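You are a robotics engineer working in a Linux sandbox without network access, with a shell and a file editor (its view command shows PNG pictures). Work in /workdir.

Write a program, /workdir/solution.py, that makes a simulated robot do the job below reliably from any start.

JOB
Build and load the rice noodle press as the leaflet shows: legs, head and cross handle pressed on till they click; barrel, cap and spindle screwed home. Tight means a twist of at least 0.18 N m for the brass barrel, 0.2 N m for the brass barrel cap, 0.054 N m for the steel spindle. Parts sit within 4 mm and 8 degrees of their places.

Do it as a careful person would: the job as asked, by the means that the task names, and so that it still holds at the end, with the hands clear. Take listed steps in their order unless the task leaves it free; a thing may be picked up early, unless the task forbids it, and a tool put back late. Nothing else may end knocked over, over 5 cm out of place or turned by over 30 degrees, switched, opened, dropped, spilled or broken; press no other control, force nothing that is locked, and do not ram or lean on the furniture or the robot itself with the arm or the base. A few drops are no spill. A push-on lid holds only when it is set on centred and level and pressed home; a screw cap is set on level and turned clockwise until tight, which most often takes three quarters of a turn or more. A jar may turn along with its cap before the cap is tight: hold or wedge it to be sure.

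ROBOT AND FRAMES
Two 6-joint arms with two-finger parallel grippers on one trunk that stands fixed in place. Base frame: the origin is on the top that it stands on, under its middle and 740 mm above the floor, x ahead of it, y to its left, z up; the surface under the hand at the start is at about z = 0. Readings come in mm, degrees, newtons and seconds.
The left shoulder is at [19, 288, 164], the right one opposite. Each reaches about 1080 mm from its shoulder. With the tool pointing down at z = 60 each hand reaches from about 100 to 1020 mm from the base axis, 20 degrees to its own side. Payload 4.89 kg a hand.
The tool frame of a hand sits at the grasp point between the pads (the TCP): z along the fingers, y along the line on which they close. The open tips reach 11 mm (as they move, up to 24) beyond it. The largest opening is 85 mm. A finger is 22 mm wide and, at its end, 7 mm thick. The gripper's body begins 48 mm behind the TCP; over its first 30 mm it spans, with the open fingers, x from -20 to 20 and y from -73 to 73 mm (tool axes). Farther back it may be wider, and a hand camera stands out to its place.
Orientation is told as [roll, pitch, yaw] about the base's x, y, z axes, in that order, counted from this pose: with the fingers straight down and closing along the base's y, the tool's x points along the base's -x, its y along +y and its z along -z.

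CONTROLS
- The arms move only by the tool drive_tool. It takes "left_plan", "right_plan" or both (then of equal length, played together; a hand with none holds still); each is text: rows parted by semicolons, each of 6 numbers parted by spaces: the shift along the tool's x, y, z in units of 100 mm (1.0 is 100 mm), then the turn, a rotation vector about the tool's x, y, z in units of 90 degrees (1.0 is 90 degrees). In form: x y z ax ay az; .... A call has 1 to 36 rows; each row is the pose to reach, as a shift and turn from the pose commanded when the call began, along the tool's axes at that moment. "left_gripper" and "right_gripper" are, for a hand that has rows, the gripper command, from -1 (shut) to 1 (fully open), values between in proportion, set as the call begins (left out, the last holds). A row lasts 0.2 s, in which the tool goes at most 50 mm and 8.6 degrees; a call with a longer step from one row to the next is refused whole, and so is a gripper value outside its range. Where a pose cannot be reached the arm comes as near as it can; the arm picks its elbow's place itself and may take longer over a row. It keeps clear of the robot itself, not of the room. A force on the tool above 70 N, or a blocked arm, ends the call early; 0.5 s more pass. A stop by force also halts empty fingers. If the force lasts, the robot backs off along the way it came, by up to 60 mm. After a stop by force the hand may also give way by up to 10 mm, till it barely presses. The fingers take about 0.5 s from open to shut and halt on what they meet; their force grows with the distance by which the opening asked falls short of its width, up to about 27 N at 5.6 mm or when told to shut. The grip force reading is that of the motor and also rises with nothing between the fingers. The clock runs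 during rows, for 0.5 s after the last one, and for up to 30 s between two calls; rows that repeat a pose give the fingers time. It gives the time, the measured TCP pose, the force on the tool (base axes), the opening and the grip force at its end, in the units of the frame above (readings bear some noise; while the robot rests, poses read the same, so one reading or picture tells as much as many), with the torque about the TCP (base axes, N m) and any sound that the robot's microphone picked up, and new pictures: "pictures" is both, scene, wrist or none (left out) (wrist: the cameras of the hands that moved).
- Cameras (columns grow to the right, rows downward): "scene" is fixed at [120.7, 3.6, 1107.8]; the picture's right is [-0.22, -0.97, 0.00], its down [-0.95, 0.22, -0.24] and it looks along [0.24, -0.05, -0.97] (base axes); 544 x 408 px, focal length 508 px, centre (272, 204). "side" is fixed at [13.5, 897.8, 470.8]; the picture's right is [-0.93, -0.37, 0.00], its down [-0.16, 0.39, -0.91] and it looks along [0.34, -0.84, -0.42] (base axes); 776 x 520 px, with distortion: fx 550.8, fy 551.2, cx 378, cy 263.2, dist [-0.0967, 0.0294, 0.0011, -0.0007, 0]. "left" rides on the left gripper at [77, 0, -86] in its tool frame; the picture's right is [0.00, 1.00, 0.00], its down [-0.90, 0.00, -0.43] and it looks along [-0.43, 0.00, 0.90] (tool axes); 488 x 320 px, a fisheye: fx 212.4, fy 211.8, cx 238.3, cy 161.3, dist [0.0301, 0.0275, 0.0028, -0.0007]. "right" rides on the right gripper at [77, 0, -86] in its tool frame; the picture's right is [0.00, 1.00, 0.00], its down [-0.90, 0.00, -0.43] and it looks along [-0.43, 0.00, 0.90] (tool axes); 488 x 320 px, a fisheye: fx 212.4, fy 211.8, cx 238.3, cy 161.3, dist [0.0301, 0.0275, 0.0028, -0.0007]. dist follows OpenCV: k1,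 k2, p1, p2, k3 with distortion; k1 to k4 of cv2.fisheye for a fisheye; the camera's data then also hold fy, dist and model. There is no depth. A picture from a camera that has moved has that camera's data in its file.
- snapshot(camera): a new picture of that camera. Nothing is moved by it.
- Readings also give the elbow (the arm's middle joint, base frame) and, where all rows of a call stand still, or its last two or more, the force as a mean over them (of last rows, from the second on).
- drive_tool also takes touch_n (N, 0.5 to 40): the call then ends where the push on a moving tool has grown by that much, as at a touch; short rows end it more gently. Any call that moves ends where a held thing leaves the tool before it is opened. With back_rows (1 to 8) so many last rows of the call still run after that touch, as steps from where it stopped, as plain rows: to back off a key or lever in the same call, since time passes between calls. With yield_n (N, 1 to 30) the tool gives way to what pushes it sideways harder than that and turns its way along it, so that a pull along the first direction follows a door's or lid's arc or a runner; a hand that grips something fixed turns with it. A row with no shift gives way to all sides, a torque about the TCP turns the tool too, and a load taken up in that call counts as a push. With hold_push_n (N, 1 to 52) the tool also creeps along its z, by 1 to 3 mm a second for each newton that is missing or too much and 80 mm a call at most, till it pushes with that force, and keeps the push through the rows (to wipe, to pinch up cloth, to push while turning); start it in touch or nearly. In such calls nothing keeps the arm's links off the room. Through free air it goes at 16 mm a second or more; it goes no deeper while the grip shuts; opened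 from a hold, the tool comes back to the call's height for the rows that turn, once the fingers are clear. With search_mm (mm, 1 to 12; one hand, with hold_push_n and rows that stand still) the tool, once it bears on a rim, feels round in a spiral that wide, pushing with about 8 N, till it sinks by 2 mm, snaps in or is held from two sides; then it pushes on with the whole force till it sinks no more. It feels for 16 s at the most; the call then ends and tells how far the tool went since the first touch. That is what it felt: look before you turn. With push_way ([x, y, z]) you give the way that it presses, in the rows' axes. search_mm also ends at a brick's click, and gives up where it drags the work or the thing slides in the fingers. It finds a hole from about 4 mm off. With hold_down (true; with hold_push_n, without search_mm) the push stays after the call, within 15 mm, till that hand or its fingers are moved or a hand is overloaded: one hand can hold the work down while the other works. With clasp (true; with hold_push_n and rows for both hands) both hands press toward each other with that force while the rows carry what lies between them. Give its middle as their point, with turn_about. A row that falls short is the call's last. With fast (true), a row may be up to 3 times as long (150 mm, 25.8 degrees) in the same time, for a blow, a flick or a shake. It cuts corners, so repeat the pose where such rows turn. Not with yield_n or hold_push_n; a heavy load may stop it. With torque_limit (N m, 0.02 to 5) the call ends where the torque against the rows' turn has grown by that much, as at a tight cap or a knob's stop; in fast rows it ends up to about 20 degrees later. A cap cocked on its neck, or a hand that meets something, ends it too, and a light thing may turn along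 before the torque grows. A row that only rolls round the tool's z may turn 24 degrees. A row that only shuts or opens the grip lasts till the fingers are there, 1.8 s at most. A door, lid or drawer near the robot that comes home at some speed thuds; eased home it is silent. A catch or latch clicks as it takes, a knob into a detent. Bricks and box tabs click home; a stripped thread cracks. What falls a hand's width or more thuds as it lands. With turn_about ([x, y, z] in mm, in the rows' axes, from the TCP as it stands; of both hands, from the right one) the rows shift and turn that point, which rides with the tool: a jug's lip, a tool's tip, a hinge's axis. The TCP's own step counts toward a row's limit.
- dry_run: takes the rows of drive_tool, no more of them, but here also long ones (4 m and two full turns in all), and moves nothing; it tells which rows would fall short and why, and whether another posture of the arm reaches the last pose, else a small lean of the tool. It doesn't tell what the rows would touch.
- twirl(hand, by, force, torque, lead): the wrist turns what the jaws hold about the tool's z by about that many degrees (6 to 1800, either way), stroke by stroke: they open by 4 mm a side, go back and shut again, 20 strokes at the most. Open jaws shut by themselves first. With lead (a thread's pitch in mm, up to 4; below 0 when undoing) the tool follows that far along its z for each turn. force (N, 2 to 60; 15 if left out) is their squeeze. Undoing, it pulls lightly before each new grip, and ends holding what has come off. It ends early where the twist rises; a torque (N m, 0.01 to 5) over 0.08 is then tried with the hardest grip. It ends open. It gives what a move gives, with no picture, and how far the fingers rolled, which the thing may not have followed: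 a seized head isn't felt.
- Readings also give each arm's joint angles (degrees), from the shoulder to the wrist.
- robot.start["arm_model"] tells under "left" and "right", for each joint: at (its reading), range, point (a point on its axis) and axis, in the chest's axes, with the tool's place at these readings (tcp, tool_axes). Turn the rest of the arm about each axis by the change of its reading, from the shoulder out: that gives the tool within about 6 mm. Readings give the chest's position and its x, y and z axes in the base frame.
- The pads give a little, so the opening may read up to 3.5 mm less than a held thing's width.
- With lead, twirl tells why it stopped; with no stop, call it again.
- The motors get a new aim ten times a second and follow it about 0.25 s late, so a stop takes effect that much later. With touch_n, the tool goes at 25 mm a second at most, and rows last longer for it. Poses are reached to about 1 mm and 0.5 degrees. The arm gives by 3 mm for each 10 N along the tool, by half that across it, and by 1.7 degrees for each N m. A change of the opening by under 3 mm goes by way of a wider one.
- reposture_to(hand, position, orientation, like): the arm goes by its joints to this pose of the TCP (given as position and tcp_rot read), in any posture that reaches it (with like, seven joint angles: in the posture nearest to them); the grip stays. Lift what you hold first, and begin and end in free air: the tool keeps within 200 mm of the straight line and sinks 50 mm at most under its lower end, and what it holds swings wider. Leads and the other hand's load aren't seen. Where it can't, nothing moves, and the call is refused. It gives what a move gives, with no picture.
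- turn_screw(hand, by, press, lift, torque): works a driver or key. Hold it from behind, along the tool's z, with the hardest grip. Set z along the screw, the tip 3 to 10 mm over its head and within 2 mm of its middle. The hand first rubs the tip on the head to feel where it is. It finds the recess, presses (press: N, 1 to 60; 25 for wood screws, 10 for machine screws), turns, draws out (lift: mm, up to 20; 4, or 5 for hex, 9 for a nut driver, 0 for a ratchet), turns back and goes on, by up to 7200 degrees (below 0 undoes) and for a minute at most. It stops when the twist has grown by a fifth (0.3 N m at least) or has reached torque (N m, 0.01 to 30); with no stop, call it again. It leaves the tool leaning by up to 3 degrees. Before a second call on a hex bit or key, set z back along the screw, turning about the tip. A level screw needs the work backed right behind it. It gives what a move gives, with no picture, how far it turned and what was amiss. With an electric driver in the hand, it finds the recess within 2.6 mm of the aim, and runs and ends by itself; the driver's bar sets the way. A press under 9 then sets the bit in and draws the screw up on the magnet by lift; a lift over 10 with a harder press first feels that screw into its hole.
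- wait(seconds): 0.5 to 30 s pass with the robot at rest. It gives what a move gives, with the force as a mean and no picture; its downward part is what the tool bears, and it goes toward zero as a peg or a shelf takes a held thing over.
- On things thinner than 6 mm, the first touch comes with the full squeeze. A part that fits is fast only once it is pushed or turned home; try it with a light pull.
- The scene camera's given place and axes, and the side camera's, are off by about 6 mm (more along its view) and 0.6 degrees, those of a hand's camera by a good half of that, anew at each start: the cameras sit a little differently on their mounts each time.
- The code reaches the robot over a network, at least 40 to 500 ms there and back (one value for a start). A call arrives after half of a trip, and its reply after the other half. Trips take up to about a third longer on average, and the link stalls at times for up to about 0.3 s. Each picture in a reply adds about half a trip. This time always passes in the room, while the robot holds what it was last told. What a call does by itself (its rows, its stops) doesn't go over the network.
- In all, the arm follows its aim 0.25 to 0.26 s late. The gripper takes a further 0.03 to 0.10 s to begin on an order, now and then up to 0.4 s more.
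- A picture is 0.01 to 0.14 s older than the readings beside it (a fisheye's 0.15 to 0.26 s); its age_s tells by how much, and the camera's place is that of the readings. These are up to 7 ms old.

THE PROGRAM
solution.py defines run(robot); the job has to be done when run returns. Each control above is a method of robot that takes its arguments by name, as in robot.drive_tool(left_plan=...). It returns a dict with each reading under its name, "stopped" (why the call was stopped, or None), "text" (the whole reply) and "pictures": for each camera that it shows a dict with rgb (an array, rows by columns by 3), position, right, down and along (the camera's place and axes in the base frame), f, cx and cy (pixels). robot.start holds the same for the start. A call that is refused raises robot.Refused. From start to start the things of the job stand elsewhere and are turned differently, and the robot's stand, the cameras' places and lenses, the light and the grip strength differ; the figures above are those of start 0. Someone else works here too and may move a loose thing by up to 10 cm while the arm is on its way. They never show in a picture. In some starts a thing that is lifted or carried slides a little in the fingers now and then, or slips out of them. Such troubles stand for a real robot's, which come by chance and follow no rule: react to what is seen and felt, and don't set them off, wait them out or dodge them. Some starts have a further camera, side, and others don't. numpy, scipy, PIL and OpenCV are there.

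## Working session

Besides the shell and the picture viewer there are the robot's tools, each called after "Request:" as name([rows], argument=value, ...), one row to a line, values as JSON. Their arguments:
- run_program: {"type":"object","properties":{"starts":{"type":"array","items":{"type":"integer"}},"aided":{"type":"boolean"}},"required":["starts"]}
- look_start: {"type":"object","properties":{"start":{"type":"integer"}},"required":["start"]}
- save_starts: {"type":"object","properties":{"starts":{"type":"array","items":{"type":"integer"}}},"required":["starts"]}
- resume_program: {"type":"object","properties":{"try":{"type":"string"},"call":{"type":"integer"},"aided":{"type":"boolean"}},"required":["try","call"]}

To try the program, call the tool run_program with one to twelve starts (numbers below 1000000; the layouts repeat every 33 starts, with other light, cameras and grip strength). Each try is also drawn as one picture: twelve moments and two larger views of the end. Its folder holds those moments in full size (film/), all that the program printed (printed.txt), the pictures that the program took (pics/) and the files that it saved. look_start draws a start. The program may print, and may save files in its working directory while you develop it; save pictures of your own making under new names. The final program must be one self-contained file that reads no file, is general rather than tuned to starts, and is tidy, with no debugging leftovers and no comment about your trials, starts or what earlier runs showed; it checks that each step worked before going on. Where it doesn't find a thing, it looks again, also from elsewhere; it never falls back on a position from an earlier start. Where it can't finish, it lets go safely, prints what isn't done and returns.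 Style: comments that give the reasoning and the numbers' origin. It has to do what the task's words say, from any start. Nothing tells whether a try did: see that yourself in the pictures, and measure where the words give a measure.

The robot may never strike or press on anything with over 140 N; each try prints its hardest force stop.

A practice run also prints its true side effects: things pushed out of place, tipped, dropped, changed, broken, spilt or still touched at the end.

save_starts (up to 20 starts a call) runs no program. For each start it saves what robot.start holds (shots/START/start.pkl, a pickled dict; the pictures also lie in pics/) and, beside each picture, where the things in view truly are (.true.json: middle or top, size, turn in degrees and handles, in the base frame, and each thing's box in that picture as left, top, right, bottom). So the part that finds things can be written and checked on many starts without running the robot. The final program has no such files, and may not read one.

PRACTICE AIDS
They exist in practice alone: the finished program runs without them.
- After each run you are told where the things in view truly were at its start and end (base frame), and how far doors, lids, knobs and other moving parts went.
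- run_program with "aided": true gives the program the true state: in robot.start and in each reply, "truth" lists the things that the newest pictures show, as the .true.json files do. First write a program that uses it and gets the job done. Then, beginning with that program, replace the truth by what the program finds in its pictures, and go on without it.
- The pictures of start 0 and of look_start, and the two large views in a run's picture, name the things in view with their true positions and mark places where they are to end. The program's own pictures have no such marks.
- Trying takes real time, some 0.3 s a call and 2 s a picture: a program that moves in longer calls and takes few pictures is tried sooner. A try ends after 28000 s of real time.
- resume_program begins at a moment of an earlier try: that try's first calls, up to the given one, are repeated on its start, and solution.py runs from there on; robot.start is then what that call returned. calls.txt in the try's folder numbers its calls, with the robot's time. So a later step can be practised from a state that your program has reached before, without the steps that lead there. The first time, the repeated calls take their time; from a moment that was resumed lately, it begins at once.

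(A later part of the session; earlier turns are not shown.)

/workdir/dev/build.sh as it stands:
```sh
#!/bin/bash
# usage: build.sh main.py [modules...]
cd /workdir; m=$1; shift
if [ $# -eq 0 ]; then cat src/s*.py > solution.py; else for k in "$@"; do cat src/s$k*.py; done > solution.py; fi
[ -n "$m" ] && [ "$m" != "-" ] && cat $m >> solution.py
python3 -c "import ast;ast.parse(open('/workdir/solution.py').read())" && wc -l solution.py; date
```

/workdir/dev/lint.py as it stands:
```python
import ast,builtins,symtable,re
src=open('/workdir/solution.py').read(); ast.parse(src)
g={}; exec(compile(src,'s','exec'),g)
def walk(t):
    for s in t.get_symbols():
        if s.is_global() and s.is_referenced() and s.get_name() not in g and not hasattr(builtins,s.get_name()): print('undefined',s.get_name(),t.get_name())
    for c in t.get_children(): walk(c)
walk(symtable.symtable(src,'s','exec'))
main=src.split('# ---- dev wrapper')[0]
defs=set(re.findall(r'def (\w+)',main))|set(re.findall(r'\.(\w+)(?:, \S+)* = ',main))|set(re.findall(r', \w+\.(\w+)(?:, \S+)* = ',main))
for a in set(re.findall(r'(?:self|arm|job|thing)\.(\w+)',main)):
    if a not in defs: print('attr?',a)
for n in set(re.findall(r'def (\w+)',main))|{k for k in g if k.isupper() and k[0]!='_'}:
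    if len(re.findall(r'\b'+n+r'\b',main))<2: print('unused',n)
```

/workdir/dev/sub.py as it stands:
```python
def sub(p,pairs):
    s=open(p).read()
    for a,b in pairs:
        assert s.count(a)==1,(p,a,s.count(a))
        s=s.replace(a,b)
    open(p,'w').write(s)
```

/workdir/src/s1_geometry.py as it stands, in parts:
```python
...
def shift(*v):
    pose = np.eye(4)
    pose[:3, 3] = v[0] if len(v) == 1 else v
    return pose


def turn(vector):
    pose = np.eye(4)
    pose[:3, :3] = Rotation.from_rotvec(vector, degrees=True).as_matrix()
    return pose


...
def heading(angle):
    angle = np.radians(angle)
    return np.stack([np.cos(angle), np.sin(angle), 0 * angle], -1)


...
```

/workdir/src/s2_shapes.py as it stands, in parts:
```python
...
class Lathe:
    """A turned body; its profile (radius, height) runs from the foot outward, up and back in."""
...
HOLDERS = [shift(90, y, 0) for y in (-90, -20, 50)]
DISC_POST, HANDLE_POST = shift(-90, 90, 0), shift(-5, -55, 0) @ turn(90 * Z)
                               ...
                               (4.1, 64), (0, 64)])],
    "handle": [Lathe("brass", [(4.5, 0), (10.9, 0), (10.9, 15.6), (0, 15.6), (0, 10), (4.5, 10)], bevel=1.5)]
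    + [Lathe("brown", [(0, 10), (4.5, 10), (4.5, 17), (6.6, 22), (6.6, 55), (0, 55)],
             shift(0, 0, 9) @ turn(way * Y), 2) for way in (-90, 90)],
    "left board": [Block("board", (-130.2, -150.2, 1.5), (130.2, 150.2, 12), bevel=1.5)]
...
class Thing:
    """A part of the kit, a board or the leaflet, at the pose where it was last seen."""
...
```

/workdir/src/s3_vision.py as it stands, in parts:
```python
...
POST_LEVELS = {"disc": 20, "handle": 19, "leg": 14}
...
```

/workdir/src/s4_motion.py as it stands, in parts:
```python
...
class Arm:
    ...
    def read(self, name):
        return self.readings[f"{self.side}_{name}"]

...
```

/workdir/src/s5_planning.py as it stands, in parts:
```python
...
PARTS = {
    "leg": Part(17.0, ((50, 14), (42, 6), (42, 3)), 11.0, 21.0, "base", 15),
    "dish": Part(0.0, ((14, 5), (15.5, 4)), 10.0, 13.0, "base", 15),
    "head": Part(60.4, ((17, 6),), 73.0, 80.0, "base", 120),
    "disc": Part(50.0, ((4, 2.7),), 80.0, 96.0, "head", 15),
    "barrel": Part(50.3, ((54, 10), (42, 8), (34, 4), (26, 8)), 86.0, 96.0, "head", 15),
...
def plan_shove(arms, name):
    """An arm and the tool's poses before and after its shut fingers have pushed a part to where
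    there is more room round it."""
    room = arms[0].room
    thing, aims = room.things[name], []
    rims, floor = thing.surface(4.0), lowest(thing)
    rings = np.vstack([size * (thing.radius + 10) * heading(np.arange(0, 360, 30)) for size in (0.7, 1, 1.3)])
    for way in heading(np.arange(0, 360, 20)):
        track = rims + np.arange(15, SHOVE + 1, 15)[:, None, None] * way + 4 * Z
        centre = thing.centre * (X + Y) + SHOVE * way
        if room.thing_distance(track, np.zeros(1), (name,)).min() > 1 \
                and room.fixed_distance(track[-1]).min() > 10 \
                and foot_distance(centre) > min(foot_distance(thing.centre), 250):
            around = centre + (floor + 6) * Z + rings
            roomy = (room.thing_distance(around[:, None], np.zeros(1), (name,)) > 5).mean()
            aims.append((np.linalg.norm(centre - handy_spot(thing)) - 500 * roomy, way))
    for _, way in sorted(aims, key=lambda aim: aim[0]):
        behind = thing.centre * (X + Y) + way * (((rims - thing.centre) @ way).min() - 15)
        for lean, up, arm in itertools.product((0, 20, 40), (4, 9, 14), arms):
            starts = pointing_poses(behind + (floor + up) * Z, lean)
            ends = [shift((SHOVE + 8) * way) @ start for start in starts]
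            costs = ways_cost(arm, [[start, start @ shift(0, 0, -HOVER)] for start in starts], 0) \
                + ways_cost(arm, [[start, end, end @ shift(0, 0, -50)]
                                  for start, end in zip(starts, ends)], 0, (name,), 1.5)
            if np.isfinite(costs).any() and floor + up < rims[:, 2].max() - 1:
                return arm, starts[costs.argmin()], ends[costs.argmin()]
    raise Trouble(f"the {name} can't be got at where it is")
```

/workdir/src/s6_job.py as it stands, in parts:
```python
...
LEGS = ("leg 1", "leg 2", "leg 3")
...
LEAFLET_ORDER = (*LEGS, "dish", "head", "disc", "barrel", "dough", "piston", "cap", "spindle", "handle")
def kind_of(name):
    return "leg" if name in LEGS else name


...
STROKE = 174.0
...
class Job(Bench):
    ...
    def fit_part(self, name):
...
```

```bash
cd /workdir && sed -n 1,370p src/s6_job.py
```

```text
# ---------------------------------------------------------------------------------- the bench

# Tool place, pitch and yaw for the right hand's first look round; the left hand's are mirrored.
# The last two turn the camera about, which shows up the error of its mount.
SURVEY = [((440, -325, 260), 5, 0), ((370, -320, 220), 30, 0), ((350, -220, 220), 30, 0),
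          ((420, -200, 250), 0, 0), ((350, -110, 220), 30, 0), ((400, -60, 250), 0, 0),
          ((330, -60, 160), -10, -70), ((330, -60, 160), 10, 130)]
LEGS = ("leg 1", "leg 2", "leg 3")
# The boards have holders for these parts; they are looked for there first.
POSTS = [(name, "left board", holder @ shift(0, 0, POST_LEVELS["leg"])) for name, holder in zip(LEGS, HOLDERS)] \
    + [(name, "right board", post @ shift(0, 0, POST_LEVELS[name]))
       for name, post in (("disc", DISC_POST), ("handle", HANDLE_POST))]
LEAFLET_ORDER = (*LEGS, "dish", "head", "disc", "barrel", "dough", "piston", "cap", "spindle", "handle")


def kind_of(name):
    return "leg" if name in LEGS else name


class Bench:
    """Keeps track of where things are, by looking with the hands' cameras."""

    def __init__(self, robot):
        self.room, self.readings = Room(), dict(robot.start, clicked=0)
        self.things = self.room.things
        self.arms = [Arm(robot, side, self.room, self.readings) for side in SIDES]
        self.arms[0].other, self.arms[1].other = self.arms[::-1]
        self.built = {}  # the parts in the press, with their poses on the base
        self.doubted, self.fallen = set(), set()
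        self.overview = []

    def others(self, name):
        return [thing for other, thing in self.things.items() if other not in self.doubted | {name}]

    def sweep(self, offset=0 * Z):
        views = []
        for arm in self.arms[::-1]:
            for place, pitch, yaw in SURVEY:
                mirror = MIRROR[arm.side]
                pose = tool_pose((place + offset) * mirror, 0, pitch, yaw * mirror[1])
                joints = solve_arm(arm.side, pose)
                if joints is None:
                    continue
                slack, things, _ = arm.clearance(joints, FULL_OPEN, planning=True)
                if slack[0] > 0 and things[0] > 25:
                    views.append(arm.look_from(pose))
        return views

    def votes(self, views, centre=400 * X, reach=900.0):
        """Votes over the table round a centre, and how likely a thing is at each of their places."""
        low = np.maximum(centre - reach, (30, self.room.right_edge, 0))
        high = np.minimum(centre + reach, (BACK_WALL, self.room.left_edge + 80, 0))
        votes = Votes(views, (*low[:2], 3), (*high[:2], 88), 4)
        places = votes.points[1]
        # Close to the wall or the leaflet, pale votes are most likely their own.
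        return votes, np.clip(self.room.fixed_distance(places) / 30 - 0.3, 0, 1) \
            * (places[..., 1] < self.room.left_edge + 10) * (foot_distance(places) > FOOT_RADIUS)

    def find_leaflet(self, views):
        leaflet = find("leaflet", Votes(views, (400, -480, 10), (760, 480, 270), 12), [])
        if leaflet:
            self.things["leaflet"] = leaflet

    def survey(self):
        views = self.overview = self.sweep()
        for arm in self.arms:
            learn_table_colour([view for view in views if view.camera is arm.camera])
        self.room.right_edge, self.room.left_edge = table_edges(views)
        self.find_leaflet(views)
        # The base and the boards are plain enough to be found with the cameras as given. Fitted in
        # all views at once, they show the error of the mounts; then they are found anew.
        for least in (0.1, FAIR_SCORE):
            votes, allowed = self.votes(views)
            y = votes.points[0, ..., 1]
            found = {name: find(name, votes, self.others(name), allowed * side, least=least)
                     for name, side in (("base", True), ("left board", y > 0), ("right board", y < 0))}
            adjust([thing for thing in found.values() if thing], views,
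                   cameras=[arm.camera for arm in self.arms], blurs=(4, 2, 1, 0.6))
        for name, thing in found.items():
            self.take_note(name, thing)
        for name, board, post in POSTS:
            if board in self.things:
                thing = Thing(kind_of(name), self.things[board].pose @ post)
                thing.views, near = list(views), nearest_views(thing, views, 4)
                adjust([thing], near, self.others(name))
                if rate(thing, near, self.others(name)) > FAIR_SCORE:
                    self.take_note(name, thing)
        # Large and distinct parts first, so that their votes don't mislead the search for the rest.
        for name in ("head", "dish", "barrel", "cap", "disc", "handle", "piston", "dough", "spindle", *LEGS):
            if name not in self.things:
                self.take_note(name, find(kind_of(name), votes, self.others(name), allowed))

    def take_note(self, name, thing):
        """Keeps a thing's new pose, or with None comes to doubt the old. Returns which it was."""
        if thing is None:
            self.doubted.add(name)
            return False
        self.doubted.discard(name)
        old = self.things.get(name)
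        if name == "base" and old:  # keep the sockets' numbers
            change = yaw_of(inverse(old.pose) @ thing.pose)
            thing.pose = thing.pose @ turn((wrap(change, 120) - change) * Z)
            for part, place in self.built.items():
                self.things[part].pose = thing.pose @ place
        elif thing.kind in ("barrel", "dough", "piston") and tilt_of(thing.pose) > 45:
            # The ends look alike. What has toppled points away from where it stood, or from the
            # board over whose edge it went.
            stood = old or self.things.get("left board" if thing.centre[1] > 0 else "right board", thing)
            top = old.pose[:3, 2] if old and tilt_of(old.pose) > 45 else thing.centre - stood.centre
            if thing.pose[:3, 2] @ (top * (X + Y)) < 0:
                thing.pose = end_over_end(thing)
        self.things[name] = thing
        return True

    def look_at(self, target, views=(), distance=205.0, along=None):
        """A new view of the target from another direction than these views have, in a list."""
        seen_from = [unit(target - view.eye) for view in views]
        arms = [arm for arm in self.arms if arm.load] or self.arms
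        choices = [(*arm.viewpoint(target, seen_from, distance, along), arm) for arm in arms]
        _, pose, arm = min(choices, key=lambda choice: choice[0])
        return [] if pose is None else [arm.look_from(pose)]

    def search_round(self, name, centre, reach, rounds):
        """Looks for a thing round a point, from two new sides in each round."""
        views = []
        for k in range(rounds):
            for _ in range(2):
                views += self.look_at(centre * (X + Y) + 20 * Z, views, 175 + reach / 2 + 40 * k)
            votes, allowed = self.votes(views, centre, reach + 60 * k)
            if views and self.take_note(name, find(kind_of(name), votes, self.others(name), allowed,
                                                   name in self.fallen)):
                return True
        return False

    def search(self, name):
        """Looks for a thing round its last place; then all over the bench, and from near at
        whatever has its colour there."""
        kind, old, tried = kind_of(name), self.things.get(name), []
        if old and self.search_round(name, old.centre, 130 + old.radius, 2):
            return
        for offset in (0 * Z, np.array([40, -50, 30]), np.array([-20, 50, -20])):
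            views = self.sweep(offset) if old or offset.any() else self.overview
            self.find_leaflet(views)  # a falling part may have pushed it back
            votes, allowed = self.votes(views)
            if self.take_note(name, find(kind, votes, self.others(name), allowed, name in self.fallen)):
                return
            seeds = votes.seeds(kind, resting_poses(kind, name in self.fallen), allowed, self.others(name))
            new = (seed for seed in seeds if all(gap(seed.pose, pose) > 70 for pose in tried))
            for seed in itertools.islice(new, 3):
                tried.append(seed.pose)
                if self.search_round(name, seed.centre, 40 + seed.radius, 1):
                    return
        raise Lost(f"the {name} is nowhere to be seen")

    def clear_doubts(self):
        for name in sorted(self.doubted, key=lambda name: (name not in FIXTURES, name)):
            self.search(name)

    def inspect(self, name):
        """Two near views from different sides tell how a leaning or lying part really lies."""
        thing, views = self.things[name], []
        for _ in range(2):
            views += self.look_at(thing.centre, views)
        if views:
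            votes, allowed = self.votes(views, thing.centre, thing.radius + 30)
            fits = [fit_from(thing, views, self.others(name)),
                    find(thing.kind, votes, self.others(name), allowed, name in self.fallen)]
            if name in LEGS and tilt_of(thing.pose) > 45:  # only its thicker pin clicks into the base
                fits.append(fit_from(Thing("leg", end_over_end(fits[0])), views, self.others(name)))
            fits = [fit for fit in fits if fit is not None and fit.score > FAIR_SCORE]
            if self.take_note(name, max(fits, key=lambda fit: fit.weight, default=None)):
                if name == "handle":
                    self.find_socket()
                if name == "barrel" and tilt_of(self.things[name].pose) > 45:
                    self.find_top()
        self.things[name].inspected = True

    def find_top(self):
        """Only the barrel's top takes the cap, and a fall may have turned it end over end."""
        barrel = self.things["barrel"]
        aside = unit(np.cross(Z, barrel.pose[:3, 2]))
        views = [view for way in (0.45, 0, -0.45)
                 for view in self.look_at(barrel.centre, distance=185, along=way * aside - Z)]
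        adjust([barrel], views, self.others("barrel"), blurs=(1.0, 0.6))
        if sum(rib_offsets(barrel, views)) < -0.15:
            barrel.pose = end_over_end(barrel)

    def find_socket(self):
        """The handle's outline hardly tells which way up it lies; the dark socket in its foot does,
        seen from either side of the bar. If that shows nowhere, it is underneath."""
        handle, others = self.things["handle"], self.others("handle")
        bar = handle.pose[:3, 0]
        aside, level = unit(np.cross(Z, bar)), shift(handle.centre)
        level[:3, :3] = np.array([bar, aside, np.cross(bar, aside)]).T
        views = [view for way in (aside, -aside) for view in self.look_at(handle.centre, along=way - Z)]
        trials = [Thing("handle", level @ turn(roll * X) @ shift(-handle.high / 2 * Z))
                  for roll in (0, 90, 180, 270)]
        for trial in trials:
            trial.play, trial.views = np.diag([2, 2, 2, 1, 1, 3]), views + handle.views
            adjust([trial], views + nearest_views(trial, handle.views, 2), others)
        # A true socket gives 0.05 or more in each view that faces it; plain brass hardly ever does.
        darkness = [min(socket_darkness(trial, views), default=0) for trial in trials]
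        self.things["handle"] = trials[np.argmax([0.03, *darkness[1:]])]

    def as_seen(self, name, view):
        """The thing as this view alone places it, within a few mm of where it was; or None if
        too little of it would show."""
        thing, others = self.things[name], self.others(name)
        scans = scans_of(thing, [view], others, 2)
        if not scans or scans[0].count < 25 or scans[0].share < (0.25 if thing.kind in FIXTURES else 0.45):
            return None
        trial = Thing(thing.kind, thing.pose)
        slide(trial, [view], others, grid(6, 6, 0, 2))
        adjust([trial], [view], others, blurs=(1.5, 0.7))
        rate(trial, [view], others)
        return trial

    def confirm(self, name, view):
        """Refines a thing's pose with a new view, or comes to doubt it. While it hasn't moved, the
        older views still hold."""
        thing, others, trial = self.things[name], self.others(name), self.as_seen(name, view)
        if trial is None:
            return
        still = Thing(thing.kind, thing.pose)
        still.play, still.views, still.inspected = thing.play, [view, *thing.views], thing.inspected
        adjust([still], [view] + nearest_views(still, thing.views, 2), others, blurs=(1.0, 0.6))
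        trial.play, trial.views = thing.play, [view]
        best = still if rate(still, [view], others) > 0.75 * trial.score else trial
        self.take_note(name, best if best.score > POOR_SCORE else None)

    def has_gone(self, name, view):
        trial = self.as_seen(name, view)
        return trial is not None and trial.score < NO_SCORE

    def check_neighbours(self, name, view):
        """Anything near enough to have been moved into the hand's way has to be where it was."""
        thing = self.things[name]
        for other, neighbour in list(self.things.items()):
            apart = np.linalg.norm(neighbour.centre - thing.centre) - neighbour.radius - thing.radius
            if other not in (name, "leaflet", *self.built) and apart < 130 and self.has_gone(other, view):
                self.doubted.add(other)

    def fit_load(self, arm, view):
        """Measures how the part sits in the fingers, and returns whether the view shows that. The
        pads centre it between them; along them it is off a little, unless it has slid or swung."""
        thing, others = self.things[arm.load], self.others(arm.load)
        closing, axis = arm.pose[:3, 1], thing.pose[:3, 0 if arm.width == BAR_WIDTH else 2]
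        pivot = apply(arm.pose, (0, 0, tip_reach(arm.opening) - 6))
        axes = np.array([unit(np.cross(closing, axis)), closing, axis])
        moves = np.block([[axes, np.zeros((3, 3))],
                          [np.radians(np.cross(axes, thing.centre - pivot)), axes]]).T
        steps = np.array(list(itertools.product(range(-6, 7, 2), [0], range(-8, 7, 2), [0],
                                                range(-9, 10, 3), [0]))) @ moves.T
        spin = 1.0 * (thing.kind in ("head", "handle", "dish"))
        nod = 3 if thing.kind == "dish" else 0.4  # only pinched at its wall

        def fitted(trial, spreads):
            trial.play = moves * spreads
            adjust([trial], [view], others)
            rate(trial, [view], others)
            return trial

        sway = 0.6 if thing.kind == "barrel" else 1.5  # its foot hardly shows against the brass disc
        best = firm = fitted(Thing(thing.kind, thing.pose), (1, 0.3, 0.5, nod, sway, 2 * spin))
        for sinks, swings in (((0,), (0,)), ((0, 12, 24, 36), range(-45, 46, 15))):
            trials = [Thing(thing.kind, moved(thing.pose, pivot, np.r_[-sink * axis, swing * closing]))
                      for sink in sinks if sink < 0.6 * thing.high[2] for swing in swings]
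            for trial in sorted(trials, key=lambda trial: -slide(trial, [view], others, steps))[:3]:
                fitted(trial, (4, 0.3, 5, nod, 8, 3 * spin))
                if trial.score > max(FAIR_SCORE, 1.25 * firm.score + 0.1) and trial.weight > best.weight:
                    best = trial
            if best.score > POOR_SCORE:
                break
        thing.pose, thing.score = best.pose, best.score
        arm.hold = inverse(arm.pose) @ best.pose
        return best.score > NO_SCORE


# ---------------------------------------------------------------------------------- the job

STROKE = 174.0


def caught_poses(thing, place):
    """The poses, other than its place, in which a part that was let go may rest on the press."""
    poses = [moved(pose, thing.centre, np.r_[0, 0, 0, lean]) for pose in (place, thing.pose)
             for lean in (0 * Z, *15 * heading(np.arange(0, 360, 60)))]
    if thing.kind in SUNK:  # wedged aslant in its mate's mouth
        poses += [shift(*place[:2, 3], PARTS[thing.kind].rim + 5) @ turn(45 * way) @ shift(-thing.high / 2 * Z)
                  for way in heading(np.arange(0, 360, 30))]
    return poses


class Job(Bench):
    goes = 0  # how many goes at the present part have failed

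    def seats(self, name):
        """The poses on the base that the part may take."""
        part = PARTS[kind_of(name)]
        # The leaflet shows the handle square to the line from the middle to one leg.
        frame = SOCKETS[LEGS.index(name)] if name in LEGS else turn(90 * Z * (name == "handle"))
        return [frame @ shift(0, 0, part.seat) @ turn(yaw * Z) for yaw in range(0, 360, part.symmetry)]

    def plan(self, name, shunned):
        """A move into the press; failing that, to a free spot where the part is handier.
        Returns the plan, or None, and whether it leads into the press."""
        thing = self.things[name]
        ends = [thing.pose]
        if thing.kind in REVERSIBLE:
            ends = [end for end in (thing.pose, end_over_end(thing)) if end[2, 2] > -0.5]
        for in_press in (True, False):
            for thing.pose in ends:
                seats = [self.things["base"].pose @ seat for seat in self.seats(name)]
                for places in [seats] if in_press else handier_places(self.room, name):
                    plan = plan_move(self.arms, name, places, in_press, shunned)
                    if plan.arm:
                        return plan, in_press
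        return None, False

    def shove(self, name):
        """Pushes a part that can't be grasped where it is into the open."""
        if name in self.fallen and self.room.fixed_distance(self.things[name].surface(4.0)).min() < 4:
            self.find_leaflet(self.sweep())
            if self.plan(name, ())[0]:
                return
        arm, start, end = plan_shove(self.arms, name)
        arm.travel(start @ shift(0, 0, -HOVER), 0)
        if arm.line(start, 0.15, touch_n=5)["arrived"]:
            arm.line(end, 0.07, touch_n=8)
        arm.back_off(50)
        self.doubted.add(name)

    def take(self, name):
        """Picks the part up and returns the plan that it is held for."""
        shunned, kind = [], kind_of(name)
        for _ in range(10):
            self.clear_doubts()
            if not self.things[name].inspected and (self.things[name].play is LOOSE or name in self.fallen):
                self.inspect(name)
                continue
            plan, in_press = self.plan(name, shunned)
            if plan is None:
                self.shove(name)
                continue
            arm, grasp = plan.arm, grasp_pose(kind, plan.grasp)
            planned = self.things[name].pose @ grasp
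            width = BAR_WIDTH if plan.grasp.hold in BAR_HOLDS else PARTS[kind].width
            try:
                arm.travel(planned @ shift(0, 0, -HOVER), width + GAPE)
            except Blocked:
                shunned.append((arm.side, plan.grasp.tilt))
                continue
            view = arm.look()
            self.confirm(name, view)
            self.check_neighbours(name, view)
            tool = self.things[name].pose @ grasp
            if self.doubted or gap(tool, planned) > 8 or np.isinf(pick_costs(arm, name, [tool])[0]):
                continue
            if self.grip(arm, tool, width):
                arm.load, arm.hold, arm.width = name, inverse(grasp), width
                self.things[name].views = []
                self.lift(arm)
                return plan, in_press
            arm.set_opening(width + GAPE)
            arm.back_off()
            shunned.append((arm.side, plan.grasp.tilt))
            self.doubted.add(name)
        raise Trouble(f"the {name} could not be picked up")
```

```bash
cd /workdir && sed -n 371,740p src/s6_job.py
```

```text
    def grip(self, arm, tool, width):
        """Comes down round a part, feeling for anything in the way, and shuts the fingers."""
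        arm.line(tool @ shift(0, 0, -HOVER + 15), 0.5, rest=0)
        if not arm.line(tool, 0.15, touch_n=6)["arrived"]:
            return False
        arm.settle(tool)
        arm.set_opening(0)
        return self.holds(arm, width)

    def lift(self, arm):
        """A part that lies against an arm's foot would catch on it, so it is drawn 20 mm clear."""
        rims = self.things[arm.load].surface(4.0)
        foot = SHOULDER * MIRROR["left" if rims[0, 1] > 0 else "right"]
        outward = min((rims - foot) * (X + Y), key=np.linalg.norm)
        aside = unit(outward) * max(0, FOOT_RADIUS + 20 - np.linalg.norm(outward))
        arm.line(shift((5 if aside.any() else 20) * Z + aside) @ arm.aim, 0.2, rest=0)
        arm.line(shift(0, 0, 70) @ arm.aim, 0.5)
        self.check_hold(arm)

    def holds(self, arm, width):
        # Empty fingers read 0.2 mm, the dish's wall 4; the pads give by up to 3.5 mm.
        return abs(arm.opening - width) < 3.5 if width else 1.2 < arm.opening < 8

    def check_hold(self, arm):
        if not self.holds(arm, arm.width):
            raise Slipped(f"the {arm.load} has slipped out of the fingers")

    def let_go(self, arm):
        arm.load = None
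        arm.set_opening(arm.width + (GAPE if arm.width == 0 else 10))
        arm.back_off()

    def bring(self, arm, name, seat):
        """Carries the part to just over its mate; returns the tool's pose with the part seated."""
        part = PARTS[kind_of(name)]
        for _ in range(4):
            planned = self.things["base"].pose @ seat @ inverse(arm.hold)
            arm.travel(shift(0, 0, part.rim - part.seat + 45) @ planned)
            self.check_hold(arm)
            view = arm.look()
            if not self.fit_load(arm, view) and self.goes < 2:
                raise Trouble(f"the {name} is not in the fingers as it was taken")
            self.confirm("base", view)
            self.clear_doubts()
            base = self.things["base"].pose
            seated = base @ seat @ inverse(arm.hold)
            if gap(seated, planned) < 8 and turn_between(seated, planned) < 8:
                near = shift(0, 0, part.rim - part.seat + 5) @ seated
                arm.line(shift(0, 0, 12) @ near, 0.3, rest=0)
                if arm.line(near, 0.1, touch_n=4)["arrived"]:
                    arm.settle(near, 0.45)
                return seated
            seats = self.seats(name)
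            costs = place_costs(arm, name, [base @ other for other in seats], inverse(arm.hold), True)
            if np.isinf(costs).all():
                raise Trouble(f"the {name} can't be put in as it is held")
            seat = seats[np.argmin(costs + [0.2 * turn_between(seat, other) for other in seats])]
        raise Trouble("the press is not where it was seen")

    def lower(self, arm, seated):
        """Lowers the part until it touches or is as deep as the fingers can take it. If it bears
        on the rim, it feels for the hole. Returns whether it is in."""
        kind = kind_of(arm.load)
        goal = seated[2, 3] + let_go_height(kind, inverse(arm.hold)) - PARTS[kind].seat
        touch, slack = 12 if kind in CLICKERS else 4, 6 if kind == "dish" else 3
        arm.line(shift(0, 0, goal - 3 - arm.pose[2, 3]) @ arm.aim, 0.06, touch_n=touch)
        if arm.pose[2, 3] > goal + slack and kind != "dish":
            arm.drive([arm.aim] * 3, hold_push_n=max(touch, 9), search_mm=3.5, push_way=arm.downward)
            if kind == "barrel":  # if it has given way in the fingers, it would topple off the rim
                self.fit_load(arm, arm.look())
                barrel = self.things[kind].pose
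                if tilt_of(barrel) > 5 or barrel[2, 3] > PARTS[kind].rim - 0.5:
                    return False
        self.check_hold(arm)
        return arm.pose[2, 3] < goal + slack

    def put_in(self, name):
        """One go at bringing a part from the bench into its place. Returns whether it is there."""
        plan, in_press = self.take(name)
        arm = plan.arm
        if not in_press:
            return self.set_aside(arm, plan.place)
        seat = self.nearest_seat(name, plan.place)
        for _ in range(3):
            if self.lower(arm, self.bring(arm, name, seat)):
                break
            seat = self.nearest_seat(name, self.things[name].pose)
            arm.line(shift(0, 0, 30) @ arm.aim, 0.2)
        else:
            return self.set_aside(arm)
        if name in THREADS:
            return self.check_seated(name, self.screw_home(arm, name))
        self.let_go(arm)
        return self.check_seated(name)

    def nearest_seat(self, name, pose):
        on_base = inverse(self.things["base"].pose) @ pose
        return min(self.seats(name), key=lambda seat: turn_between(seat, on_base))

    def set_aside(self, arm, place=None):
        """Puts the held part down on a free spot."""
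        name, tool = arm.load, inverse(arm.hold)
        for places in handier_places(self.room, name) if place is None else ():
            places += [shift(0, 0, 10) @ other for other in places]  # should the fingers reach lower
            costs = place_costs(arm, name, places, tool, False)
            if np.isfinite(costs).any():
                place = places[np.argmin(costs + [5 * other[2, 3] for other in places])]
                break
        if place is None:
            raise Trouble(f"there is no room to put the {name} down")
        arm.travel(shift(0, 0, 60) @ place @ tool)
        self.check_hold(arm)
        self.fit_load(arm, arm.look())
        arm.line(shift(0, 0, 15) @ place @ inverse(arm.hold), 0.3)
        arm.line(shift(0, 0, -22) @ arm.aim, 0.06, touch_n=3)
        self.let_go(arm)
        self.doubted.add(name)
        return False

    def check_seated(self, name, fast=True):
        """Looks whether the part that was let go at the press sits in its place. If it doesn't, it
        is noted where it is, or as lost. One that isn't fast counts as lying loose there."""
        views = [arm.look() for arm in self.arms if not arm.parked]
        if any(self.has_gone("base", view) for view in views):
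            self.search("base")
        last, kind, others = self.things[name], kind_of(name), self.others(name)
        seat = self.nearest_seat(name, last.pose)
        place = self.things["base"].pose @ seat
        # Their mates centre most parts, and one that isn't in stands 7 mm higher at the least.
        within, slant = (6.5, 14) if kind == "dough" else (5, 9) if kind in SUNK else (4.5, 6)
        if kind == "dish":  # nothing centres it, so it is measured finely, from two sides
            views, within = views + self.look_at(place[:3, 3], views), min(3.5, 2.6 + 0.3 * self.goes)
        if kind == "dough" and all(angle_between(view.eye - place[:3, 3], Z) > 20 for view in views):
            views += self.look_at(place[:3, 3] + 60 * Z, along=-Z)
        for attempt in range(4):
            seated = Thing(kind, place)
            seated.play = np.diag([2, 2, 2, 2, 2, 4])
            slide(seated, views, others, grid(yaw=20 * (kind == "handle")))
            adjust([seated], views, others)
            sits = rate(seated, views, others) > POOR_SCORE and tilt_of(seated.pose) < slant \
                and gap(seated.pose, place) < within
            best = seated
            if not sits or seated.score < 1.5 * FAIR_SCORE or not fast:
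                tries = [Thing(kind, pose) for pose in caught_poses(last, place)]
                for near in sorted(tries, key=lambda near: -slide(near, views, others, grid(8, 8, 8)))[:3]:
                    near.play = LOOSE
                    adjust([near], views, others)
                    if rate(near, views, others) > FAIR_SCORE and near.weight > 1.3 * best.weight + 10:
                        best, sits = near, gap(near.pose, place) < within and tilt_of(near.pose) < slant
            if sits and fast:
                self.things[name], self.built[name] = Thing(kind, place), seat
                return True
            if best.score > FAIR_SCORE and len(views) > 1:
                self.things[name], best.play, best.inspected, best.views = best, LOOSE, True, views
                if attempt > 1 or kind not in SUNK or gap(best.pose, place) > 45 or tilt_of(best.pose) > 22:
                    return False
                self.press(best.centre + best.high[2] / 2 * Z, 4)  # it may just have caught on a rim
                views = []
            views += self.look_at(seated.centre, views)
        self.mislay(name)
        return False

    def mislay(self, name):
        """The part has fallen; it will be looked for from the spot under its last place."""
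        thing = self.things[name]
        thing.pose = shift(0, 0, -lowest(thing)) @ thing.pose
        self.doubted.add(name)
        self.fallen.add(name)

    def screwing_pose(self, arm, name, axis):
        """The arm and the tool's pose, on the seated part, from which a whole stroke is free."""
        part, choices = PARTS[name], []
        for other in self.arms:
            starts = [axis @ grasp_pose(name, Grasp(part.holds[0], azimuth, 0, 0))
                      for azimuth in range(0, 360, 15)]
            ways = [[shift(0, 0, 60) @ start] + [start @ turn(a * Z) for a in np.linspace(0, STROKE + 20, 7)]
                    for start in starts]
            costs = ways_cost(other, ways, part.width + 10, (name,)) + 30 * (other is not arm)
            choices.append((costs.min(), other, starts[costs.argmin()]))
        cost, arm, start = min(choices, key=lambda choice: choice[0])
        if np.isinf(cost):
            raise Trouble(f"there is no room to turn the {name}")
        return arm, start

    def screw_home(self, arm, name):
        """Starts the thread as the part is held, then turns it stroke by stroke. Returns whether it
        came tight at the thread's end; if it jams before, it is turned out again."""
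        part, thread, pose = PARTS[name], THREADS[name], self.things[name].pose
        middle = (pose[:2, 3] + self.things["base"].pose[:2, 3]) / 2
        travel, turned, tight = 360 * thread.turns, 0.0, False
        rows = [pose @ turn(-angle * Z) @ inverse(pose) @ arm.aim
                for angle in np.linspace(0, FIRST_STROKE, 11)[1:]]
        if np.isfinite(ways_cost(arm, [[arm.aim, *rows[3::3]]], part.width, (name,), 0)[0]):
            arm.drive(rows, hold_push_n=4, push_way=arm.downward)
            turned = FIRST_STROKE
        turner, home = self.screwing_pose(arm, name, shift(*middle, part.seat))
        if turner is not arm or angle_between(arm.aim[:3, 2], -Z) > 4:
            self.let_go(arm)
            turner.travel(shift(0, 0, HOVER) @ home, part.width + GAPE)
            turner.line(shift(0, 0, (travel - turned) * thread.pitch / 360) @ home, 0.2, touch_n=6)
        arm, arm.load = turner, None

        def stroke(angle, squeeze):
            """Takes a new grip and turns; returns the twist at the end, or None with no grip."""
            start = shift(0, 0, max(0, travel - turned) * thread.pitch / 360) @ home
            start = start @ turn(max(0, -angle) * Z)
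            arm.set_opening(part.width + 9)
            back = (solve_arm(arm.side, start)[5] - arm.joints[5]) * MIRROR[arm.side][1]
            arm.roll(back, arm.aim[2, 3] - start[2, 3])
            if gap(arm.aim, start) > 2 or turn_between(start, arm.aim) > 1:
                arm.line(start, 0.2, rest=0)
            arm.settle(start)
            arm.set_opening(part.width - squeeze)
            if not self.holds(arm, part.width):
                return None
            arm.roll(angle, angle * thread.pitch / 360 + 1)  # 1 mm more keeps a push of 3 N on it
            return arm.twist(thread.tight / 2)

        while turned < 1.6 * travel and not tight:
            angle = np.clip(abs(travel + 30 - turned), 50, STROKE)
            # The twist sags by a fifth before it is read. Short of a wide margin, the last strokes
            # are made with the whole squeeze.
            squeeze, margin = (thread.squeeze, 0.06) if turned < travel else (8, 0.015)
            twist = stroke(angle, squeeze)
            if twist is None:
                break
            tight, turned = twist > thread.tight + margin, turned + angle
        while tight and 0 < turned < 0.7 * travel and stroke(-STROKE, 8) is not None:
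            turned -= STROKE
        self.things[name].pose = shift(*middle, part.seat + max(0, travel - turned) * thread.pitch / 360)
        arm.set_opening(part.width + 10)
        arm.back_off()
        return tight and turned > 0.7 * travel

    def press(self, point, force=7.0, way=-Z):
        """Presses on a point of the press with the shut finger tips; slowly, as the stop takes
        0.25 s. The hand comes and goes well clear of the handle. Returns whether it got there."""
        outward, choices = (point - self.things["base"].centre) * (X + Y), []
        exits = [90 * Z, 45 * (unit(outward) + Z)] if np.linalg.norm(outward) > 20 else [40 * Z]
        for arm in self.arms:
            for lean in (0, 12, 24, 36):
                nears = [shift(-(4 + lean / 4) * way) @ tool for tool in pointing_poses(point, lean)]
                paths = [[shift(share * out + back / 3 * Z) @ near @ shift(0, 0, -back)
                          for back, share in ((0, 0), (18, 0), (36, 0), (36, 0.4), (36, 1))]
                         for near in nears for out in exits]
                costs = ways_cost(arm, paths, 0) + lean
                for k in np.flatnonzero(np.isfinite(costs)):
                    far = np.abs(solve_arm(arm.side, paths[k][-1]) - arm.joints).max()
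                    cost = costs[k] + far / 4 + 15 * (not arm.other.parked) - 15 * (k % len(exits))
                    choices.append((cost, arm, paths[k]))
                if np.isfinite(costs).any():
                    break
        if not choices:
            return False
        _, arm, path = min(choices, key=lambda choice: choice[0])
        try:
            arm.travel(path[-1], 0)
        except Blocked:
            return False
        arm.play(path[::-1], 0.35)
        # Driven straight down, the yielding arm shoves outward with a quarter of its push.
        inward = unit((SHOULDER * MIRROR[arm.side] - point) * (X + Y))
        arm.line(shift(14 * (way - 0.17 * way[2] * inward)) @ path[0], 0.02, touch_n=force)
        arm.play([arm.aim, *path], 0.35)
        return True

    def unclick(self, force):
        """A head that has clicked on slightly twisted keeps the legs aslant, so that they can't
        click. A light push at the barrel's top, from two sides, undoes the joints under it."""
        radius = PARTS["cap" if "cap" in self.built else "barrel"].width / 2 + 9  # with half a finger
        base = self.things["base"].pose
        for side in (0, 180):
            for yaw in side + np.array([0, 30, -30, 60, -60, 90]):
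                outward = base[:3, :3] @ heading(yaw)
                if self.press(base[:3, 3] + radius * outward + 148 * Z, force, -outward):
                    break
        self.readings["clicked"] = max(self.readings["clicked"], int("handle" in self.built))

    def press_joints(self, check_all=False):
        """A push of 2 N from the side undoes a clicked joint, so screwing undoes most of them.
        Each takes again at about 5 N, but only if that goes straight through it. They are pressed
        in turn, the legs first, until the count says that all hold or a round has brought no gain.
        Returns whether all hold."""
        joints = [name for name in self.built if kind_of(name) in CLICKERS]
        spots = [apply(self.things[name].pose, self.things[name].high * Z) for name in joints]
        if "head" in joints:  # on its spokes
            spots[3:4] = [apply(self.things["head"].pose @ spoke, (50, 0, 8.7)) for spoke in SPOKES[::-1]]
        idle = 0
        for k, spot in enumerate(spots * 5):
            clicked = self.readings["clicked"] = min(self.readings["clicked"], len(joints))
            if clicked == len(joints) and k >= 6 * check_all or idle > len(spots):
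                break
            self.press(spot)
            idle = idle + 1 if self.readings["clicked"] == clicked else 0
        return self.readings["clicked"] >= len(joints)

    def secure_joints(self, last):
        """Presses the joints home. If the count stays short, one is stuck or a snap went unheard;
        both are put right by undoing them all and beginning again."""
        holds = self.press_joints(last)
        for force in (7, 8, 9, 9, 9)[:5 if last else "barrel" in self.built]:
            if not holds:
                self.unclick(force)
                holds = self.press_joints(last)
        return holds

    def free_hands(self, name, slipped):
        """After a go at a part has gone wrong: empties the hands and finds out where the part is.
        Returns whether it happens to sit in its place."""
        for arm in self.arms:
            arm.aim = arm.pose
        arm = next((arm for arm in self.arms if arm.load), None)
        if arm is None:
            self.doubted.add(name)
            return False
        arm.load = None if slipped else name
        if arm.pose[2, 3] < 300:
            arm.line(shift(0, 0, 30) @ arm.aim, 0.3)
        if not slipped:
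            return self.set_aside(arm)
        if np.hypot(*(self.things[name].centre - self.things["base"].centre)[:2]) < 90:
            arm.set_opening(FULL_OPEN)
            return self.check_seated(name, name not in THREADS)
        self.mislay(name)
        return False

    def fit_part(self, name):
        trouble = None
        for self.goes in range(8):
            try:
                if trouble and self.free_hands(name, isinstance(trouble, Slipped)):
                    return
                trouble = None
                if self.put_in(name):
                    return
            except Lost:
                raise
            except Trouble as latest:
                trouble = latest
        raise trouble or Trouble(f"the {name} would not go into its place")

    def build(self):
        self.survey()
        for name in LEAFLET_ORDER:
            self.fit_part(name)
            holds = self.secure_joints(name == LEAFLET_ORDER[-1])
        if not holds:
            raise Trouble("by the sounds, a clicked joint is still loose")


def run(robot):
    job = Job(robot)
    try:
        job.build()
    except Exception as trouble:  # whatever it is, the hands are to be left empty and clear
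        missing = [name for name in LEAFLET_ORDER if name not in job.built]
        print(f"Not done: {trouble}. Not yet in the press: {', '.join(missing) or 'nothing'}.")
        with contextlib.suppress(Trouble):
            if any(arm.load for arm in job.arms):
                job.free_hands(missing[0], isinstance(trouble, Slipped))
    for arm in job.arms:
        with contextlib.suppress(Trouble):
            arm.park()
```

```bash
cd /workdir && cat dev/presscheck.py && cat dev/sub.py && dev/build.sh - && awk 'length>108{print FILENAME": "FNR": "length}' src/*.py
```

```text
__name__='x'
exec(open('/workdir/dev/layouts.py').read().replace("s[12345]*","s[123456]*"))
class Fake:
    def __init__(s,st): s.start=st
for s in range(int(sys.argv[1]),int(sys.argv[2])):
    room,_=world(s); b=Job(Fake(start(s))); b.things.update(room.things); b.room.right_edge,b.room.left_edge=room.right_edge,room.left_edge
    for n in LEAFLET_ORDER:
        seat=b.seats(n)[s%3 if n=='handle' else 0]; b.built[n]=seat; b.things[n]=Thing(kind_of(n),b.things['base'].pose@seat)
    out=[]
    for arm in b.arms:
        def tr(goal,o=None,arm=arm): arm.readings[arm.side+'_joint angles']=np.insert(solve_arm(arm.side,goal),2,0); arm.readings[arm.other.side+'_joint angles']=np.insert(PARK,2,0)
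        def pl(path,*a,arm=arm,**k):
            if len(path)==5:
                J=[solve_arm(arm.side,blend(p,q,t)) for p,q in zip(path,path[1:]) for t in np.linspace(0,1,6)]
                out.append(f'{arm.side[0]}{angle_between(path[0][:3,2],-Z):.0f}/{arm.clearance(np.array(J),0,(),True)[1].min():.0f}')
        arm.travel=tr; arm.play=pl
    op=b.press
    def pr(*a):
        r=op(*a)
        if not r: out.append('X')
        return r
    b.press=pr
    t=time.time(); b.readings['clicked']=1; b.press_joints(); out[7:]=['|']; b.unclick(5)
    print(s,' '.join(out),round(time.time()-t),flush=True)
def sub(p,pairs):
    s=open(p).read()
    for a,b in pairs:
        assert s.count(a)==1,(p,a,s.count(a))
        s=s.replace(a,b)
    open(p,'w').write(s)
2186 solution.py
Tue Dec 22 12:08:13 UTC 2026
src/s2_shapes.py: 128: 109
src/s5_planning.py: 190: 110
src/s6_job.py: 12: 113
src/s6_job.py: 91: 109
src/s6_job.py: 291: 111
src/s6_job.py: 547: 109
```

```bash
cd /workdir && python3 - <<'EOF'
exec(open('dev/sub.py').read())
sub('src/s6_job.py',[
("""                if np.isfinite(costs).any():
                    break
        if not choices:""","""                if costs.min() < lean + 12:
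                    break
        if not choices:"""),
("""POSTS = [(name, "left board", holder @ shift(0, 0, POST_LEVELS["leg"])) for name, holder in zip(LEGS, HOLDERS)] \\
    + [(name, "right board", post @ shift(0, 0, POST_LEVELS[name]))
       for name, post in (("disc", DISC_POST), ("handle", HANDLE_POST))]
""","""POSTS = [*zip(LEGS, ["left board"] * 3, HOLDERS),
         ("disc", "right board", DISC_POST), ("handle", "right board", HANDLE_POST)]
"""),
("""                thing = Thing(kind_of(name), self.things[board].pose @ post)
""","""                kind = kind_of(name)
                thing = Thing(kind, self.things[board].pose @ post @ shift(0, 0, POST_LEVELS[kind]))
"""),
("""        poses += [shift(*place[:2, 3], PARTS[thing.kind].rim + 5) @ turn(45 * way) @ shift(-thing.high / 2 * Z)
                  for way in heading(np.arange(0, 360, 30))]
""","""        mouth = shift(*place[:2, 3], PARTS[thing.kind].rim + 5)
        poses += [mouth @ turn(45 * way) @ shift(-thing.high / 2 * Z)
                  for way in heading(np.arange(0, 360, 30))]
"""),
("""        for name in ("head", "dish", "barrel", "cap", "disc", "handle", "piston", "dough", "spindle", *LEGS):
""","""        for name in ("head", "dish", "barrel", "cap", "disc", "handle", "piston", "dough", "spindle",
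                     *LEGS):
"""),
("""            ways = [[shift(0, 0, 60) @ start] + [start @ turn(a * Z) for a in np.linspace(0, STROKE + 20, 7)]
                    for start in starts]
""","""            rolls = [turn(angle * Z) for angle in np.linspace(0, STROKE + 20, 7)]
            ways = [[shift(0, 0, 60) @ start] + [start @ roll for roll in rolls] for start in starts]
"""),
("""        for name in LEAFLET_ORDER:
            self.fit_part(name)
            holds""","""        for name in LEAFLET_ORDER:
            self.fit_part(name)
            # A joint that doesn't take now is pressed again after each of the later parts.
            holds"""),
])
sub('src/s5_planning.py',[
("""    rings = np.vstack([size * (thing.radius + 10) * heading(np.arange(0, 360, 30)) for size in (0.7, 1, 1.3)])
""","""    ring = (thing.radius + 10) * heading(np.arange(0, 360, 30))
    rings = np.vstack([0.7 * ring, ring, 1.3 * ring])
""")])
sub('src/s2_shapes.py',[
("""    "handle": [Lathe("brass", [(4.5, 0), (10.9, 0), (10.9, 15.6), (0, 15.6), (0, 10), (4.5, 10)], bevel=1.5)]
""","""    "handle": [Lathe("brass", [(4.5, 0), (10.9, 0), (10.9, 15.6), (0, 15.6), (0, 10), (4.5, 10)],
                     bevel=1.5)]
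""")])
EOF
dev/build.sh - && (python3 dev/presscheck.py 0 6 > /tmp/a.txt & python3 dev/presscheck.py 6 12 > /tmp/b.txt; wait; cat /tmp/a.txt /tmp/b.txt); python3 dev/lint.py
```

```text
2191 solution.py
0 l12/6 l12/6 l12/6 l24/7 l24/7 l24/6 l0/4 | l12/5 l12/6 20
1 l24/7 l12/3 r12/6 r24/7 r24/6 r24/6 r0/4 | r12/6 r12/6 22
2 l12/6 l12/6 l12/6 l24/7 l24/7 l24/7 l0/4 | l12/6 l12/6 22
3 l12/6 l24/7 l12/6 l24/6 l24/6 l24/7 l0/4 | l12/5 l12/5 29
4 r12/6 r12/6 r12/6 r24/6 r24/7 r24/7 r0/4 | r12/6 r12/6 27
5 l12/5 l12/6 l12/6 l24/7 l24/7 l24/7 l0/4 | l12/5 l12/5 24
6 l12/5 l12/3 l12/5 l24/4 l24/6 l24/7 l12/6 | l12/7 l12/7 17
7 l12/6 l12/3 l12/6 l24/6 l24/6 l24/6 l0/4 | l12/3 l12/3 18
8 l12/6 l12/6 l12/6 l24/7 l24/7 l24/7 l0/4 | l12/6 l12/6 19
9 l12/6 l12/2 l12/6 l24/5 l24/6 l24/7 l0/4 | l12/5 l12/6 23
10 l12/6 l12/4 l12/6 l24/7 l24/6 l24/6 l0/4 | l24/7 l24/7 28
11 r12/6 r12/6 r12/6 r24/6 r24/7 r24/7 r0/4 | r12/6 r12/6 27
undefined angle top
undefined spoke top
undefined y top
undefined socket top
undefined way top
undefined holder top
attr? border
attr? bevel
attr? share
attr? normals
attr? solids
attr? back
attr? goes
attr? count
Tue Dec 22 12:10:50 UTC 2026
```

```bash
cd /workdir && cp solution.py dev/final_038.py && tail -20 solution.py
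```

```text
            self.fit_part(name)
            # A joint that doesn't take now is pressed again after each of the later parts.
            holds = self.secure_joints(name == LEAFLET_ORDER[-1])
        if not holds:
            raise Trouble("by the sounds, a clicked joint is still loose")


def run(robot):
    job = Job(robot)
    try:
        job.build()
    except Exception as trouble:  # whatever it is, the hands are to be left empty and clear
        missing = [name for name in LEAFLET_ORDER if name not in job.built]
        print(f"Not done: {trouble}. Not yet in the press: {', '.join(missing) or 'nothing'}.")
        with contextlib.suppress(Trouble):
            if any(arm.load for arm in job.arms):
                job.free_hands(missing[0], isinstance(trouble, Slipped))
    for arm in job.arms:
        with contextlib.suppress(Trouble):
            arm.park()
```

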